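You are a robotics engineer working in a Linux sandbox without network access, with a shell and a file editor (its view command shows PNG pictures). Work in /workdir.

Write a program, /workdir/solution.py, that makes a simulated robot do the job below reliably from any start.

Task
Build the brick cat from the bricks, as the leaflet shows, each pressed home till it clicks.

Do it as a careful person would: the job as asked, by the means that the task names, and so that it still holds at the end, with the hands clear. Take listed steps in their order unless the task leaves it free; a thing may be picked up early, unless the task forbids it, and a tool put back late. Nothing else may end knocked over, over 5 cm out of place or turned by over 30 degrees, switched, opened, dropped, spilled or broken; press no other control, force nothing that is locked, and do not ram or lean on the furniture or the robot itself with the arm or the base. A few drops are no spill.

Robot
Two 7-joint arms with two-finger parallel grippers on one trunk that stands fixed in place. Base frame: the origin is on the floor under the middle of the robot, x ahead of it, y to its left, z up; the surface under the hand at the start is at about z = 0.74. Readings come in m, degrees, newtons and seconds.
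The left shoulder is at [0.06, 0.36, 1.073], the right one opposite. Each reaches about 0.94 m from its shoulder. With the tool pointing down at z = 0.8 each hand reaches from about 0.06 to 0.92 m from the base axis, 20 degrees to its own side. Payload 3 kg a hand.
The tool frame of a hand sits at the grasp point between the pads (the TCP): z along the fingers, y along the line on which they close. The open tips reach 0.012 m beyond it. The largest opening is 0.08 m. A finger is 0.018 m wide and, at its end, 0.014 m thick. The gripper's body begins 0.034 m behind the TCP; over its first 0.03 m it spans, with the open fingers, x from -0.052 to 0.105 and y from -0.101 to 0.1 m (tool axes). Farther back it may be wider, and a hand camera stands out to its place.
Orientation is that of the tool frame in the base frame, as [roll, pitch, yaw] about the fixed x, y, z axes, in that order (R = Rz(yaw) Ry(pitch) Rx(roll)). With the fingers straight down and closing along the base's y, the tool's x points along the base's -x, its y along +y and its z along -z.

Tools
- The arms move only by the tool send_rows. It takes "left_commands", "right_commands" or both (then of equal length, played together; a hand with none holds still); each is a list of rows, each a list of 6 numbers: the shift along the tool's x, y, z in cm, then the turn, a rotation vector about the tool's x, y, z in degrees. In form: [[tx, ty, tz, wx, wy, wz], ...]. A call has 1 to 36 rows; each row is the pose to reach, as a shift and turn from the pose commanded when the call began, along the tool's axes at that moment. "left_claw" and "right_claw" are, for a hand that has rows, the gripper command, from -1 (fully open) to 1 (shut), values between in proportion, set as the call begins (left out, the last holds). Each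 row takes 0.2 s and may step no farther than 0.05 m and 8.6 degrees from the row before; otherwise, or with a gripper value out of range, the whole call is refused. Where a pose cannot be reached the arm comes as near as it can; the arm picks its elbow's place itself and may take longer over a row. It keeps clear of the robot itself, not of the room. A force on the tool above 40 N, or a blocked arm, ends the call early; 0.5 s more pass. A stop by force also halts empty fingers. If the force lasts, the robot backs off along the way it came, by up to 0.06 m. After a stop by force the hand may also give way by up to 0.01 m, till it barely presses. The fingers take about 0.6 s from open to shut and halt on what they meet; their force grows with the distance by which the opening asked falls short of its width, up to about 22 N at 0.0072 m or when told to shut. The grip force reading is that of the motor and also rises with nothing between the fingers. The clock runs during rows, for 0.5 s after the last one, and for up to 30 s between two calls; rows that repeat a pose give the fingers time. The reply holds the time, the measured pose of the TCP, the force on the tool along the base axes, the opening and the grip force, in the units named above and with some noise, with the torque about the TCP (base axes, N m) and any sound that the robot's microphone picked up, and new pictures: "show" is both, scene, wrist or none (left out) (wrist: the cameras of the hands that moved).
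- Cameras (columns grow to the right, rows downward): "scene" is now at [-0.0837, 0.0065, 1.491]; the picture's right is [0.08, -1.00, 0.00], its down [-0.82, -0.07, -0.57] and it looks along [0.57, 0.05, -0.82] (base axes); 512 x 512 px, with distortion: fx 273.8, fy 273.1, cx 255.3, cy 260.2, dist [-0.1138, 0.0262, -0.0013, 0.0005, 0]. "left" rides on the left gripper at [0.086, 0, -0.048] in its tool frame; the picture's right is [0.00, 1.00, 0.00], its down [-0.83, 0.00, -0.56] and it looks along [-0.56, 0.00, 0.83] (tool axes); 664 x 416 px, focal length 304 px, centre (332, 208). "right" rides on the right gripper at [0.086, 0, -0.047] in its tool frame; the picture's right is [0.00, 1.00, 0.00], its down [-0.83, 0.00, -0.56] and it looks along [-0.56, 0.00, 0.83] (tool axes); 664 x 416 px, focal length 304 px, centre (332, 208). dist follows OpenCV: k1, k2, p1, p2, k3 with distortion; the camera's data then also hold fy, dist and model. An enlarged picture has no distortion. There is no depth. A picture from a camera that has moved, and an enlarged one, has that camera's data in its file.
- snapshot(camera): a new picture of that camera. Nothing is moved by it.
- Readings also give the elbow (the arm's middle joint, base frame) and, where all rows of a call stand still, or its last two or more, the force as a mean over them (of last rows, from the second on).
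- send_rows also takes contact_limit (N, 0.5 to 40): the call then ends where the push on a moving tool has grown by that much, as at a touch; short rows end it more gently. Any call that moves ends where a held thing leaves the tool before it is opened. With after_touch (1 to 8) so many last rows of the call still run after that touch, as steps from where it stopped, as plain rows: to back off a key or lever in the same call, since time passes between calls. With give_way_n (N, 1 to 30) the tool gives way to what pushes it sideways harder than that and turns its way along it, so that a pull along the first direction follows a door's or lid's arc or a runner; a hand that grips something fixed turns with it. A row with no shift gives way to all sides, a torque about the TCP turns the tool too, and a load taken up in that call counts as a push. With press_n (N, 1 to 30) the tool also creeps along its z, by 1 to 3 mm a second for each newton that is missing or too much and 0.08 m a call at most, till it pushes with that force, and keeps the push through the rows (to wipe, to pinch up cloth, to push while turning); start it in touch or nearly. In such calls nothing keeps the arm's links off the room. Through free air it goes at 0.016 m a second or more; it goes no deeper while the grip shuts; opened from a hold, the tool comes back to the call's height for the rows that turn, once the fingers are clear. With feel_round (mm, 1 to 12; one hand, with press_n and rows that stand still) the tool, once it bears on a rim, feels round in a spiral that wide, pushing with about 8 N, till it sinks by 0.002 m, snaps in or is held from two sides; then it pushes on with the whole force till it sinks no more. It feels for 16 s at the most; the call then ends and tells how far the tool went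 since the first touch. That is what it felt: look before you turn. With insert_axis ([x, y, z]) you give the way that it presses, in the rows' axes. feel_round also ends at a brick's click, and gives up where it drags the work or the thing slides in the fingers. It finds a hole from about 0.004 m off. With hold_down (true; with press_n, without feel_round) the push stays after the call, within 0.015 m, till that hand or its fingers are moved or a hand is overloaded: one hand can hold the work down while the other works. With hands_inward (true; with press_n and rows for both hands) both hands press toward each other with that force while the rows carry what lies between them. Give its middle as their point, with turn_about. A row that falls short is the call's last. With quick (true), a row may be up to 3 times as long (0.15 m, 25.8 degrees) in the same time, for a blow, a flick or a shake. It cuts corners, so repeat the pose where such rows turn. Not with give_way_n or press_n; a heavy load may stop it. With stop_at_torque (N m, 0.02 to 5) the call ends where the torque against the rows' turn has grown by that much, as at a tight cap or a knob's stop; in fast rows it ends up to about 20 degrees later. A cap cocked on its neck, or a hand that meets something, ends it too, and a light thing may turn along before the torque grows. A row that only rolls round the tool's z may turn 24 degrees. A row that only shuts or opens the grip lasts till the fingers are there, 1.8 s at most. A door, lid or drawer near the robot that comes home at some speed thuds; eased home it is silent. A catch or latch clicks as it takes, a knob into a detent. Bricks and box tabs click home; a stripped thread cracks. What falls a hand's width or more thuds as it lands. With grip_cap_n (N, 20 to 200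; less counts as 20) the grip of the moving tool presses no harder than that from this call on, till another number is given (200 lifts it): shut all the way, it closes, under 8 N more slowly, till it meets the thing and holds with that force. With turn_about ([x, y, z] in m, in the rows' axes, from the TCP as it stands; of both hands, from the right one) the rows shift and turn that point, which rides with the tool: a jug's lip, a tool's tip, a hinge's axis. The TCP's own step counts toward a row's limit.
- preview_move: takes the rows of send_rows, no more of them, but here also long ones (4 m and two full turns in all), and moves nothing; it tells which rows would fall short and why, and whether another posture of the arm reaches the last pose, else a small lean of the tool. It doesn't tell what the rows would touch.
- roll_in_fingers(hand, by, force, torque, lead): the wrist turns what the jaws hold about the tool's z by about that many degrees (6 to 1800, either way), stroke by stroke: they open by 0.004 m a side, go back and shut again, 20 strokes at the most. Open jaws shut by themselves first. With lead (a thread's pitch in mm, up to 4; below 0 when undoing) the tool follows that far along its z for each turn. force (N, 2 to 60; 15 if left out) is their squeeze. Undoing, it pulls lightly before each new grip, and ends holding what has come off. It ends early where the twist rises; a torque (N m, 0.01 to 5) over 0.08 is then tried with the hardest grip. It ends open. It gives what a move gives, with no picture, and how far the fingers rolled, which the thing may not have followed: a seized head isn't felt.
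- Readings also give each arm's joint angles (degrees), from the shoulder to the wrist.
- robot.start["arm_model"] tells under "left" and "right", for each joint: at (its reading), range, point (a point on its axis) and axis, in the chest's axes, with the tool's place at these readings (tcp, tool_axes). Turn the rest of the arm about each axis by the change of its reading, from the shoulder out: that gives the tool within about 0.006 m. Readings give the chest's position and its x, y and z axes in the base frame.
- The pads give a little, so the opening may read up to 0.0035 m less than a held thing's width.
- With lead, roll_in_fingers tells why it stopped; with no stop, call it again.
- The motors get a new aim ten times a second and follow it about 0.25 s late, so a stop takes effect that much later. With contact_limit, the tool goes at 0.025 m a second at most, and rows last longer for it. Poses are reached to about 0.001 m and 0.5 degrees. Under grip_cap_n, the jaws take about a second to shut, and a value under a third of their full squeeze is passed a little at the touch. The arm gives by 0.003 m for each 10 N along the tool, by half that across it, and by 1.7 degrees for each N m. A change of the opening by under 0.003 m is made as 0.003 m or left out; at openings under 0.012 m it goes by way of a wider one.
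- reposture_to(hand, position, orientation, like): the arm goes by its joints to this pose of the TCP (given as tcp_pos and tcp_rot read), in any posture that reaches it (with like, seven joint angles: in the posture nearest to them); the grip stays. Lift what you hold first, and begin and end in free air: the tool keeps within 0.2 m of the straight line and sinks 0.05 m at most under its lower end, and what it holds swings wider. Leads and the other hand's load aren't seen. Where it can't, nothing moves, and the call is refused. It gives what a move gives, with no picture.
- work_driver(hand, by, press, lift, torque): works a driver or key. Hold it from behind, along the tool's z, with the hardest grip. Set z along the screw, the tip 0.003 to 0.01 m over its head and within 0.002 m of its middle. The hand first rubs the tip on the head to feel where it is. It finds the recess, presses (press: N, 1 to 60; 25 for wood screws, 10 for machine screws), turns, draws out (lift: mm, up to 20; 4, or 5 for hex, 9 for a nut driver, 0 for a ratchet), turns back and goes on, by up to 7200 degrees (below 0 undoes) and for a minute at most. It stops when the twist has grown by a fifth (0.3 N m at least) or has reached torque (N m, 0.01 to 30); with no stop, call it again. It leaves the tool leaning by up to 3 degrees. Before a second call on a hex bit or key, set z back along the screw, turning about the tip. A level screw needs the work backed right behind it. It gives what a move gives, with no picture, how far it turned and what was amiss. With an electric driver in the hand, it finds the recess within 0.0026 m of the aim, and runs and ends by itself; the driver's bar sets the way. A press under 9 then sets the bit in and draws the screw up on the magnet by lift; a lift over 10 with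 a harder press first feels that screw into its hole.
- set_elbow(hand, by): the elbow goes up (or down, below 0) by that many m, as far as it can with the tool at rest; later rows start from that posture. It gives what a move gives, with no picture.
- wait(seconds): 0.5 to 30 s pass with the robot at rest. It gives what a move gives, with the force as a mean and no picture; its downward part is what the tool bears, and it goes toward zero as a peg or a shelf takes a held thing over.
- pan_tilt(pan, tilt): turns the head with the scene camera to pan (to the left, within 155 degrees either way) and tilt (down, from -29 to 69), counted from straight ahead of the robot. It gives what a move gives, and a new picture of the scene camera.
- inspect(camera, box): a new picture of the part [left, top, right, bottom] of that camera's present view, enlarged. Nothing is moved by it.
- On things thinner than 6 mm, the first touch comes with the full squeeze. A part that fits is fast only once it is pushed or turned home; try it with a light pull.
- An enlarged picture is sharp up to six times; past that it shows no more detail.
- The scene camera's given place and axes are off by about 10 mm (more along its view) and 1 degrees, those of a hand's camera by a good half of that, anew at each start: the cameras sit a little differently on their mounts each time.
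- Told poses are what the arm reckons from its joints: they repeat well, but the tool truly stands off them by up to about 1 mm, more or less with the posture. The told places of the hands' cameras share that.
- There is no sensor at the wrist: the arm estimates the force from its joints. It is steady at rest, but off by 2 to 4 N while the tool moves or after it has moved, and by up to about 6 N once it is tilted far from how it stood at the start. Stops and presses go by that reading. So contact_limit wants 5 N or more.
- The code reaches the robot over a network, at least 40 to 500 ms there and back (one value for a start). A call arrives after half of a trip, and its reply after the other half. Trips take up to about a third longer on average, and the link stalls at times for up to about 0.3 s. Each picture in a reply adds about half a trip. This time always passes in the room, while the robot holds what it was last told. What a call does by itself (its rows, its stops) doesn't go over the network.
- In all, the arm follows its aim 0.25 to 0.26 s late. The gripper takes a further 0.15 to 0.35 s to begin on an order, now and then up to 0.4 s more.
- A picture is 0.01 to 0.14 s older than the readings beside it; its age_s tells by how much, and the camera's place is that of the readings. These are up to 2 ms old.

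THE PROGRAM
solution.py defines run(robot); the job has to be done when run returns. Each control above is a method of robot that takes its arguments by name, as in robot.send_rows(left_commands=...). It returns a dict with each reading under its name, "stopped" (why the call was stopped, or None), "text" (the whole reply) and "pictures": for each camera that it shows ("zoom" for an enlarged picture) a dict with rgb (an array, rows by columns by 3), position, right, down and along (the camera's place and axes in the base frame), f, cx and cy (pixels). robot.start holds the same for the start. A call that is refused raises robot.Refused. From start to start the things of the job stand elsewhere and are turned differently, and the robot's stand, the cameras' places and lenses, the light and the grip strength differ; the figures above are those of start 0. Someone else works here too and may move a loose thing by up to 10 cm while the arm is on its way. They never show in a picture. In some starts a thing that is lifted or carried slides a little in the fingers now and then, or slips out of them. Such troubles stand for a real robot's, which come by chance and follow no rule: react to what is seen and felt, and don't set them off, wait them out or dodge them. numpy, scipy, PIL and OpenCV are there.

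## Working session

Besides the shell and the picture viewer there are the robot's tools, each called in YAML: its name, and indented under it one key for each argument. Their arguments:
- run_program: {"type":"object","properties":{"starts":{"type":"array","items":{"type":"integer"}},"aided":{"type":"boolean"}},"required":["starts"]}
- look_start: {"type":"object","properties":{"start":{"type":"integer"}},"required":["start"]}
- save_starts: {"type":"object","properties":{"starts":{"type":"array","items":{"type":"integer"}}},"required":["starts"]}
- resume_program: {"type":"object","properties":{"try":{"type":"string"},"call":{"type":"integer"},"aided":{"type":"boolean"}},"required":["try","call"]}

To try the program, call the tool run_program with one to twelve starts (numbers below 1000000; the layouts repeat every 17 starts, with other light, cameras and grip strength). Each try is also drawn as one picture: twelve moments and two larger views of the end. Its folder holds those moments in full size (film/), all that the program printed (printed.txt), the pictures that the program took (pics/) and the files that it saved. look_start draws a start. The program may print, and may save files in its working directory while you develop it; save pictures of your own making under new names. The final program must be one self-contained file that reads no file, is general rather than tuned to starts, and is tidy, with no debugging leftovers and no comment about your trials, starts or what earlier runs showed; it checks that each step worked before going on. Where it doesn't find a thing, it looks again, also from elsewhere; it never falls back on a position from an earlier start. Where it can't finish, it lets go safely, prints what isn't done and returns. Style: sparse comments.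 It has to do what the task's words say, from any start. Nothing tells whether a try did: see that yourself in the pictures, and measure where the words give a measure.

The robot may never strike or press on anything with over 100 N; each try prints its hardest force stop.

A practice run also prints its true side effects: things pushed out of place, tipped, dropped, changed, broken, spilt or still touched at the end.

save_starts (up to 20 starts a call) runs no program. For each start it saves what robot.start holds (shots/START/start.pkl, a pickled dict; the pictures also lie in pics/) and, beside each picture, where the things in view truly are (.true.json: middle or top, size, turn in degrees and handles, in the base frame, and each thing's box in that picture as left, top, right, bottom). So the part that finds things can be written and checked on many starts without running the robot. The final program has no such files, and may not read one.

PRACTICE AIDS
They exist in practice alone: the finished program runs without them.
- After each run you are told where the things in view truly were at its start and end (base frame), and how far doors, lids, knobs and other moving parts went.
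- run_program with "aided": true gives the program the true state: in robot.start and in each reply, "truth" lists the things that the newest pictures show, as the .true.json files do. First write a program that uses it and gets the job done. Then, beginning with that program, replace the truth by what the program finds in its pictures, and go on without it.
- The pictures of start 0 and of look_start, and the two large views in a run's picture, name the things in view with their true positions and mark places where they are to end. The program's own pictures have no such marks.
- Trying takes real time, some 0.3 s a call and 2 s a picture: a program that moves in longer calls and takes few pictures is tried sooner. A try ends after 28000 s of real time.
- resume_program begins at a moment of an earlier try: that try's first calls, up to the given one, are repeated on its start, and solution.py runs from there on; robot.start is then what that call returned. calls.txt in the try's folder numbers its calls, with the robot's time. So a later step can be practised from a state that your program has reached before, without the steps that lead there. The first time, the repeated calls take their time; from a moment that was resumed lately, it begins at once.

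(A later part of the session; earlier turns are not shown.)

```bash
cd /workdir && wc -l src/*.py exp/*.py && cat mk.sh && ls
```

```text
    79 src/a_head.py
   186 src/b_parts.py
   165 src/c_view.py
   359 src/d_find.py
   132 src/e_arm.py
   181 src/f_plan.py
   193 src/g_table.py
   422 src/h_build.py
    60 exp/aided.py
    53 exp/base.py
    29 exp/collect.py
    26 exp/drops.py
    15 exp/e1.py
     6 exp/full.py
    12 exp/jitter.py
    23 exp/probe.py
    10 exp/survey.py
    52 exp/tail.py
    28 exp/watch.py
  2031 total
cd /workdir; cat src/*.py exp/tail.py exp/watch.py exp/${1:-full}.py ${2:+exp/$2.py} > solution.py
colstat.py
dev.py
ed.py
exp
fake.py
leaflets.json
lg.sh
lib.py
mk.sh
mosaic.py
pics
ps.py
runs
sheet.py
shots
solution.py
src
start0
t1.py
t10.py
t11.py
t12.py
t13.py
t14.py
t15.py
t16.py
t17.py
t18.py
t19.py
t2.py
t3.py
t4.py
t5.py
t6.py
t7.py
t8.py
t9.py
tab.py
tp.py
```

```bash
cd /workdir && cat src/a_head.py src/b_parts.py src/c_view.py
```

```text
"""Builds the brick cat of the leaflet with two arms and their hand cameras."""
import contextlib
import functools
import itertools
from dataclasses import dataclass

import cv2
import numpy as np
from scipy.ndimage import gaussian_filter
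from scipy.optimize import least_squares
from scipy.spatial import ConvexHull
from scipy.spatial.transform import Rotation

MM = 1e-3
UP = np.array([0.0, 0.0, 1.0])
SIDE = {"left": 1, "right": -1}


# ---------------------------------------------------------------- frames

def rotation(vector):
    """Rotation matrix of a rotation vector in degrees."""
    return cv2.Rodrigues(np.radians(np.asarray(vector, float)))[0]


def turn_of(matrix):
    return Rotation.from_matrix(matrix[:3, :3]).as_rotvec(degrees=True)


def frame(place=(0, 0, 0), axes=np.eye(3)):
    out = np.eye(4)
    out[:3, :3], out[:3, 3] = axes, place
    return out


def flat(x, y, z, yaw=0.0):
    return frame((x, y, z), rotation((0, 0, yaw)))


def nudge(step):
    """Frame of a shift in mm and a turn in degrees."""
    return frame(np.asarray(step[:3]) * MM, rotation(step[3:]))


def inverse(pose):
    return frame(-pose[:3, :3].T @ pose[:3, 3], pose[:3, :3].T)


def apply(pose, points):
    return np.asarray(points) @ pose[:3, :3].T + pose[:3, 3]


def shifted(pose, by):
    return frame(pose[:3, 3] + by, pose[:3, :3])


def raised(pose, height):
    return shifted(pose, height * UP)


def backed(tool, distance):
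    return tool @ frame((0, 0, -distance))


def yaw_of(pose):
    return float(np.degrees(np.arctan2(pose[1, 0], pose[0, 0])))


def wrap(angle, period=360.0):
    return (angle + period / 2) % period - period / 2


def norm(vector):
    return float(np.linalg.norm(vector))


def tool_axes(heading, lean=0.0):
    """Fingers down, the camera looking toward the heading; a lean swings the tips that way."""
    return rotation((0, 0, heading)) @ rotation((0, -lean, 0)) @ np.diag([-1.0, 1.0, -1.0])


# ---------------------------------------------------------------- parts and leaflet

PITCH, BRICK, PLATE = 16 * MM, 19.2 * MM, 6.4 * MM
PLAY = 0.25 * MM
STUD_HEIGHT, STUD_RADIUS, STUD_BORE = 4.2 * MM, 4.6 * MM, 2.9 * MM
SLOPE_LIP, WALL = 7 * MM, 3 * MM
TUBE_RADII, PIN_RADII = (6.6 * MM, 4.6 * MM), (3.2 * MM,)


class Solid:
    """A convex body, given by its corners."""

    def __init__(self, corners):
        self.corners = np.array(corners, float)
        planes = ConvexHull(self.corners).equations
        self.planes = planes[np.unique(planes.round(5) + 0.0, axis=0, return_index=True)[1]]

    def distance(self, points):
        """At most the distance of each point from the body; below zero inside it."""
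        return (points @ self.planes[:, :3].T + self.planes[:, 3]).max(axis=-1)

    def hides(self, points, eye, margin=-0.2 * MM):
        height = points @ self.planes[:, :3].T + self.planes[:, 3] - margin
        rate = (eye - points) @ self.planes[:, :3].T
        crossing = -height / np.where(np.abs(rate) < 1e-12, 1e-12, rate)
        enter = np.where(rate < -1e-12, crossing, 0).max(axis=1)
        leave = np.where(rate >= -1e-12, crossing, 1).min(axis=1)
        return enter < leave

    def edges(self):
        on = np.abs(self.corners @ self.planes[:, :3].T + self.planes[:, 3]) < 1e-6
        return [(self.corners[i], self.corners[j])
                for i, j in itertools.combinations(range(len(on)), 2) if (on[i] & on[j]).sum() >= 2]


def box(xs, ys, zs):
    return Solid(list(itertools.product(xs, ys, zs)))


def cells(length, width):
    return np.array(list(itertools.product(*(np.arange(count) - (count - 1) / 2 for count in (length, width)))))


def outline(edges, centres=(), z=0.0, radii=(), spacing=1.6 * MM):
    """Points on straight edges and on level circles, with the edges' directions."""
    points, ways = [], []
    for a, b in edges:
        count = max(2, round(norm(b - a) / spacing))
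        points.append(a + np.outer((np.arange(count) + 0.5) / count, b - a))
        ways.append(np.tile((b - a) / norm(b - a), (count, 1)))
    angle = (np.arange(15) + 0.5) * 2 * np.pi / 15
    out = np.c_[np.cos(angle), np.sin(angle), 0 * angle]
    for radius, centre in itertools.product(radii, centres):
        points.append(np.r_[centre, z] + radius * out)
        ways.append(np.cross(UP, out))
    return np.vstack(points), np.vstack(ways)


class Shape:
    """A kind of part. Its frame lies in the middle of its underside, x along its length."""

    def __init__(self, name, colour, length, width, height, studs=True, sloped=False):
        self.name, self.colour, self.height, self.sloped = name, colour, height, sloped
        self.mould = (length, width, height, sloped)
        self.size = np.array([length * PITCH - 2 * PLAY, width * PITCH - 2 * PLAY, height])
        self.period = 360 if sloped else 90 if length == width else 180
        x, y = self.size[:2] / 2
        top = [(-x, height), (0, height), (x, SLOPE_LIP)] if sloped else [(-x, height), (x, height)]
        self.solid = Solid([(a, b, c) for a, c in top + [(-x, 0), (x, 0)] for b in (-y, y)])
        self.studs = PITCH * cells(length, width)[:0 if not studs else 1 if sloped else None]
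        self.top = height + STUD_HEIGHT * studs
        self.hull = Solid(np.vstack([self.solid.corners] + [
            box(a + STUD_RADIUS * np.array([-1, 1]), b + STUD_RADIUS * np.array([-1, 1]), [height, self.top]).corners
            for a, b in self.studs]))
        self.points, self.ways = outline(self.solid.edges(), self.studs, self.top, (STUD_RADIUS, STUD_BORE))
        rim = [np.array([i * (x - WALL), j * (y - WALL), 0]) for i, j in ((1, 1), (-1, 1), (-1, -1), (1, -1), (1, 1))]
        tubes = PITCH * cells(length - 1, max(width - 1, 1))
        self.underside = outline(itertools.pairwise(rim), tubes, 0, TUBE_RADII if width > 1 else PIN_RADII)
        self.middle = np.array([0, 0, self.top / 2])
        self.skin = np.vstack([self.solid.corners, self.points[::2]])
        self.inner = np.array(list(itertools.product(*(np.arange(-a + 4 * MM, a, 7.8 * MM) for a in (x, y)), [3 * MM])))

    def edges_for(self, eye):
        """Edge points and their directions, with the underside and the studs' profiles where the eye sees them."""
        edges = [(self.points, self.ways)] + [self.underside] * bool(eye[2] < 0)
        if abs(eye[2]) < 0.4 * norm(eye[:2]) and len(self.studs):
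            near = (STUD_RADIUS + 0.35 * MM) * np.r_[eye[:2], 0] / norm(eye[:2])
            side, rise = np.cross(UP, near), STUD_HEIGHT * UP
            lines = [(side, side + rise), (-side, rise - side), (near + rise - 0.6 * side, near + rise + 0.6 * side)]
            edges.append(outline((np.r_[stud, self.height] + line for stud in self.studs for line in lines)))
        return map(np.vstack, zip(*edges))

    def hides(self, points, eye):
        hidden = self.solid.hides(points, eye)
        if len(self.studs):
            ray = eye - points
            rise = np.where(np.abs(ray[:, 2]) < 1e-9, 1e-9, ray[:, 2])
            ends = (np.array([[self.height], [self.top - 0.1 * MM]]) - points[:, 2]) / rise
            first, last = np.clip(np.sort(ends, axis=0), 0, 1)[:, :, None]
            offset = self.studs - points[:, None, :2]
            level = ray[:, None, :2]
            nearest = np.clip((offset * level).sum(2) / ((level ** 2).sum(2) + 1e-12), first, last)
            miss = np.linalg.norm(offset - nearest[:, :, None] * level, axis=2)
            hidden |= ((miss < STUD_RADIUS + 0.3 * MM) & (last > first)).any(axis=1)
        return hidden


BASE = Shape("green base plate", "green", 8, 4, PLATE)
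WHITE_2X2 = Shape("white 2x2 brick", "white", 2, 2, BRICK)
WHITE_1X2 = Shape("white 1x2 brick", "white", 2, 1, BRICK)
ORANGE_2X6 = Shape("orange 2x6 brick", "orange", 6, 2, BRICK)
ORANGE_2X4 = Shape("orange 2x4 brick", "orange", 4, 2, BRICK)
ORANGE_2X3 = Shape("orange 2x3 brick", "orange", 3, 2, BRICK)
RED_PLATE = Shape("red 2x2 plate", "red", 2, 2, PLATE)
BROWN_1X2 = Shape("brown 1x2 brick", "brown", 2, 1, BRICK)
BROWN_SLOPE = Shape("brown sloped brick", "brown", 2, 1, BRICK, sloped=True)
PINK_TILE = Shape("pink tile", "pink", 2, 1, PLATE, studs=False)

LOOSE_SHAPES = [WHITE_2X2, WHITE_1X2, ORANGE_2X6, ORANGE_2X4, ORANGE_2X3, RED_PLATE, BROWN_1X2, BROWN_SLOPE, PINK_TILE]
TWINS = {False: WHITE_1X2, True: BROWN_1X2}

# The leaflet's steps: studs toward the nose and sideways from the plate's middle, height in plates, turn.
CAT = [(shape, flat(ahead * PITCH, aside * PITCH, level * PLATE, turn)) for shape, ahead, aside, level, turn in (
    (WHITE_2X2, 2, 0, 1, 0), (WHITE_2X2, -2, 0, 1, 0),
    (ORANGE_2X6, 0, 0, 4, 0),
    (ORANGE_2X4, -1, 0, 7, 0), (WHITE_2X2, 2, 0, 7, 0),
    (RED_PLATE, 2, 0, 10, 0),
    (BROWN_1X2, -2.5, 0, 10, 90),
    (ORANGE_2X3, 2.5, 0, 11, 0), (WHITE_1X2, -2.5, 0, 13, 90),
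    (ORANGE_2X4, 2, 0, 14, 90),
    (PINK_TILE, 3.5, 0, 14, 90),
    (BROWN_SLOPE, 2, 1.5, 17, 0), (BROWN_SLOPE, 2, -1.5, 17, 0))]

LEAFLET_WIDTH, LEAFLET_DEPTH, LEAFLET_HEIGHT = 0.42, 0.193, 0.265


class Leaflet:
    """The folded card. Its printed face leans back from y = 0 and shows a grid of pictures."""

    def __init__(self):
        half, ridge = LEAFLET_WIDTH / 2, np.array([0, LEAFLET_DEPTH / 2, LEAFLET_HEIGHT])
        self.hull = Solid([(x, y, z) for x in (-half, half) for _, y, z in (0 * ridge, ridge, (0, LEAFLET_DEPTH, 0))])
        self.hides = self.hull.hides

        def at(across, up):
            return np.array([across * half, 0, 0]) + up * ridge
        lines = [(at(a, 0), at(a, 1)) for a in (-1, 1)] + [(at(-1, u), at(1, u)) for u in (0, 1)]
        lines += [(at(a, 0.03), at(a, 0.89)) for a in (-0.48, 0, 0.48)]
        lines += [(at(-0.96, u), at(0.96, u)) for u in (0.03, 0.325, 0.61, 0.895)]
        self.points, self.ways = outline(lines, spacing=6 * MM)
        self.skin = np.array([at(a, u) for a in np.linspace(-1, 1, 61) for u in np.linspace(0, 1, 41)])
        self.skin[:, 1] -= 5 * MM
        self.inner, self.colour = self.hull.corners, None

    def edges_for(self, _eye):
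        return self.points, self.ways


LEAFLET = Leaflet()

TIP = 12 * MM


HAND = [Solid([(x * side, y, z) for side in (-1, 1) for y in (-0.102, 0.102) for x, z in ((0.025, -0.034), (0.033, -0.1))]),
        box((-0.052, 0), (-0.02, 0.02), (-0.1, -0.036)),
        box((0, 0.105), (-0.024, 0.024), (-0.1, -0.034)),
        box((-0.07, 0.07), (-0.102, 0.102), (-0.3, -0.1))]


@functools.cache
def _finger_solids(opening, grow):
    solids = []
    for side in (-1, 1):
        def level(z, half, inner, outer):
            return [(x * (half + grow) * MM, side * (opening / 2 + y) * MM, z * MM)
                    for x in (-1, 1) for y in (inner, outer + grow)]
        solids.append(Solid(level(TIP / MM + grow, 9, 0, 14) + level(-7, 9, 0, 17)))
        solids.append(Solid(level(-6, 9.5, 4, 18) + level(-34, 11, 6, 30)))
    return solids


def finger_solids(opening, grow=0.0):
    """Pads and shanks of both fingers in the tool frame, grown on all but their gripping side."""
    return _finger_solids(round(opening / MM), grow / MM)


# ---------------------------------------------------------------- pictures and model fitting

def told_camera(picture):
    axes = np.c_[picture["right"], picture["down"], picture["along"]]
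    return frame(picture["position"], Rotation.from_matrix(axes).as_matrix())


class View:
    """One picture of a hand's camera, with the pose of that hand and the fingers that stand in view."""

    def __init__(self, picture, tool, mount, opening):
        self.tool, self.camera = tool, tool @ mount
        self.fingers = [(solid, tool) for solid in finger_solids(opening, 1.5 * MM)]
        self.focal, self.centre = picture["f"], np.array([picture["cx"], picture["cy"]]) - 0.5
        self.rgb = np.asarray(picture["rgb"], np.float32)
        self.size = np.array(self.rgb.shape[1::-1])
        self.smooth = cv2.GaussianBlur(self.rgb, (0, 0), 0.7)
        self._edge_maps = {}

    def colours(self):
        return colour_masks(self)

    def pixels(self, local):
        """Pixels of points given in the camera's own frame."""
        return local[..., :2] / np.maximum(local[..., 2:], 5 * MM) * self.focal + self.centre

    def project(self, points):
        return self.pixels(apply(inverse(self.camera), points))

    def inside(self, pixels, border=3):
        return ((pixels >= border) & (pixels < self.size - border)).all(axis=-1)

    def hidden(self, points, blockers):
        hidden = np.zeros(len(points), bool)
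        for shape, at in itertools.chain(blockers, self.fingers):
            back = inverse(at)
            hidden[~hidden] = shape.hides(apply(back, points[~hidden]), apply(back, self.camera[:3, 3]))
        return hidden

    def on_level(self, pixels, z):
        rays = np.c_[(np.atleast_2d(pixels) - self.centre) / self.focal, np.ones(len(np.atleast_2d(pixels)))]
        rays = rays @ self.camera[:3, :3].T
        return self.camera[:3, 3] + rays * (z - self.camera[2, 3]) / np.minimum(rays[:, 2:], -1e-3)

    def normals(self, local, ways):
        run = self.pixels(local + 0.1 * MM * ways) - self.pixels(local)
        run /= np.linalg.norm(run, axis=-1, keepdims=True) + 1e-12
        return np.stack([-run[..., 1], run[..., 0]], axis=-1)

    def edge_map(self, spread):
        """Edge strength, levelled against the local contrast, with twice the edge's angle as its phase."""
        spread = round(2 ** (round(2 * np.log2(max(spread, 0.5))) / 2), 2)
        if spread not in self._edge_maps:
            image = cv2.GaussianBlur(self.smooth, (0, 0), max(0.3, 0.3 * spread))
            gx, gy = (cv2.Scharr(image, cv2.CV_32F, *order) / 32 for order in ((1, 0), (0, 1)))
            power = (gx * gx + gy * gy).sum(axis=2)
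            level = 0.5 * power + cv2.GaussianBlur(power, (0, 0), 2 + spread) + 2.5 * np.median(power) + 0.5
            parts = np.dstack([(gx * gx - gy * gy).sum(axis=2) / level, 2 * (gx * gy).sum(axis=2) / level])
            parts = cv2.GaussianBlur(parts, (0, 0), 0.6 * spread)
            parts[[0, -1]] = parts[:, [0, -1]] = 0
            self._edge_maps[spread] = parts[..., 0] + 1j * parts[..., 1]
        return self._edge_maps[spread]

    def support(self, local, normals, spread):
        """How well the picture's edges bear out each model point, from about -1 to 1."""
        at = np.clip(np.rint(self.pixels(local)), 0, self.size - 1).astype(int)
        phase = (normals[..., 0] - 1j * normals[..., 1]) ** 2
        return (self.edge_map(spread)[at[..., 1], at[..., 0]] * phase).real

    def find_edges(self, pixels, normals, reach):
        """The offset along each normal to the likeliest edge, and how distinct that edge is."""
        steps = np.arange(-np.ceil(2.5 * reach) - 2, np.ceil(2.5 * reach) + 2.1, 0.5, dtype=np.float32)
        profile = 0
        for aside in (-1.2, 0, 1.2):
            at = (pixels + aside * normals[:, ::-1] * (1, -1))[:, None] + steps[:, None] * normals[:, None]
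            profile = profile + cv2.remap(self.smooth, at.astype(np.float32), None, cv2.INTER_LINEAR,
                                          borderMode=cv2.BORDER_REPLICATE) / 3
        slope = np.linalg.norm(profile[:, 2:] - profile[:, :-2], axis=2)
        mid, before, after, steps = slope[:, 1:-1], slope[:, :-2], slope[:, 2:], steps[2:-2]
        strength = mid / (mid + 0.5 * mid.max(axis=1, keepdims=True) + 4)
        merit = strength * np.exp(-0.5 * (steps / reach) ** 2) * ((mid >= before) & (mid > after))
        best = (np.arange(len(mid)), merit.argmax(axis=1))
        bend = np.minimum(before[best] - 2 * mid[best] + after[best], -1e-6)
        offset = steps[best[1]] + 0.5 * np.clip(0.5 * (before[best] - after[best]) / bend, -0.5, 0.5)
        return offset, (merit[best] > 0) * mid[best] ** 2 / (mid[best] ** 2 + 36)


class Sighting:
    """The edges of a body that one picture should show. Bodies are lists of (shape, pose)."""

    def __init__(self, view, body, pose, blockers=()):
        self.view = view
        eye = view.camera[:3, 3]
        edges = [(at, *shape.edges_for(apply(inverse(pose @ at), eye))) for shape, at in body]
        points = np.vstack([apply(at, points) for at, points, _ in edges])
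        ways = np.vstack([ways @ at[:3, :3].T for at, _, ways in edges])
        world = apply(pose, points)
        seen = view.inside(view.project(world))
        seen[seen] = ~view.hidden(world[seen], [(shape, pose @ at) for shape, at in body] + list(blockers))
        self.points, self.ways = points[seen], ways[seen]
        self.scale = view.focal * MM / max(norm(world[seen].mean(axis=0) - eye), 0.02) if seen.any() else 1.0

    def scores(self, poses, spread, most=None):
        """Mean edge support for each of many poses of the body in the base frame; spread in mm."""
        if not len(self.points):
            return np.zeros(len(poses))
        pick = np.linspace(0, len(self.points) - 1, min(most or len(self.points), len(self.points))).astype(int)
        points, ways = self.points[pick].astype(np.float32), self.ways[pick].astype(np.float32)
        poses = (inverse(self.view.camera) @ np.asarray(poses)).astype(np.float32)
        out = []
        for chunk in np.array_split(poses, len(poses) // 500 + 1):
            axes = chunk[:, :3, :3].transpose(0, 2, 1)
            local = points @ axes + chunk[:, None, :3, 3]
            normals = self.view.normals(local, ways @ axes)
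            out.append(self.view.support(local, normals, spread * self.scale).mean(axis=1))
        return np.concatenate(out)

    def score(self, pose):
        return float(self.scores([pose], 0.25)[0])


def fit(sightings, placer, sigmas, reaches=(0.9, 0.6, 0.4, 0.3, 0.2, 0.2)):
    """Moves models onto the pictures' edges.

    placer(x) gives each sighting's body in its camera's frame, sigmas how far each x may stray
    from zero, and reaches how far (mm) each round searches. Returns x and its standard errors.
    """
    sigmas = np.asarray(sigmas, float)
    x, normal = np.zeros(len(sigmas)), np.diag(sigmas ** -2.0)
    for reach in reaches:
        poses = placer(x)
        varied = [placer(x + 0.01 * unit) for unit in np.eye(len(x))]
        normal, pull = np.diag(sigmas ** -2.0), -x / sigmas ** 2
        for i, sight in enumerate(sightings):
            if len(sight.points) < 5:
                continue
            view, local = sight.view, apply(poses[i], sight.points)
            pixels, normals = view.pixels(local), view.normals(local, sight.ways @ poses[i][:3, :3].T)
            within = max(reach * sight.scale, 0.8)
            offset, weight = view.find_edges(pixels, normals, within)
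            weight = weight * view.inside(pixels) / (1 + (offset / within) ** 2) ** 2
            weight /= 1.0 + (0.3 * sight.scale) ** 2
            rates = np.stack([((view.pixels(apply(other[i], sight.points)) - pixels) * normals).sum(axis=1)
                              for other in varied], axis=1) / 0.01
            normal += rates.T @ (rates * weight[:, None])
            pull += rates.T @ (offset * weight)
        x += np.linalg.solve(normal, pull)
    return x, np.sqrt(np.diag(np.linalg.inv(normal)))


def spread_of(*ranges):
    """All combinations of the values from -limit to limit, for each (limit, step)."""
    axes = [np.arange(-round(limit / step), round(limit / step) + 1.0) * step for limit, step in ranges]
    return np.stack(np.meshgrid(*axes, indexing="ij"), axis=-1).reshape(-1, len(axes))


def slid(pose, moves):
    """The pose slid by each row of (x mm, y mm, z mm, yaw) along the base axes."""
    out = np.tile(pose, (len(moves), 1, 1))
    out[:, :3, :3] = Rotation.from_euler("z", moves[:, 3:], degrees=True).as_matrix() @ pose[:3, :3]
    out[:, :3, 3] += moves[:, :3] * MM
    return out
```

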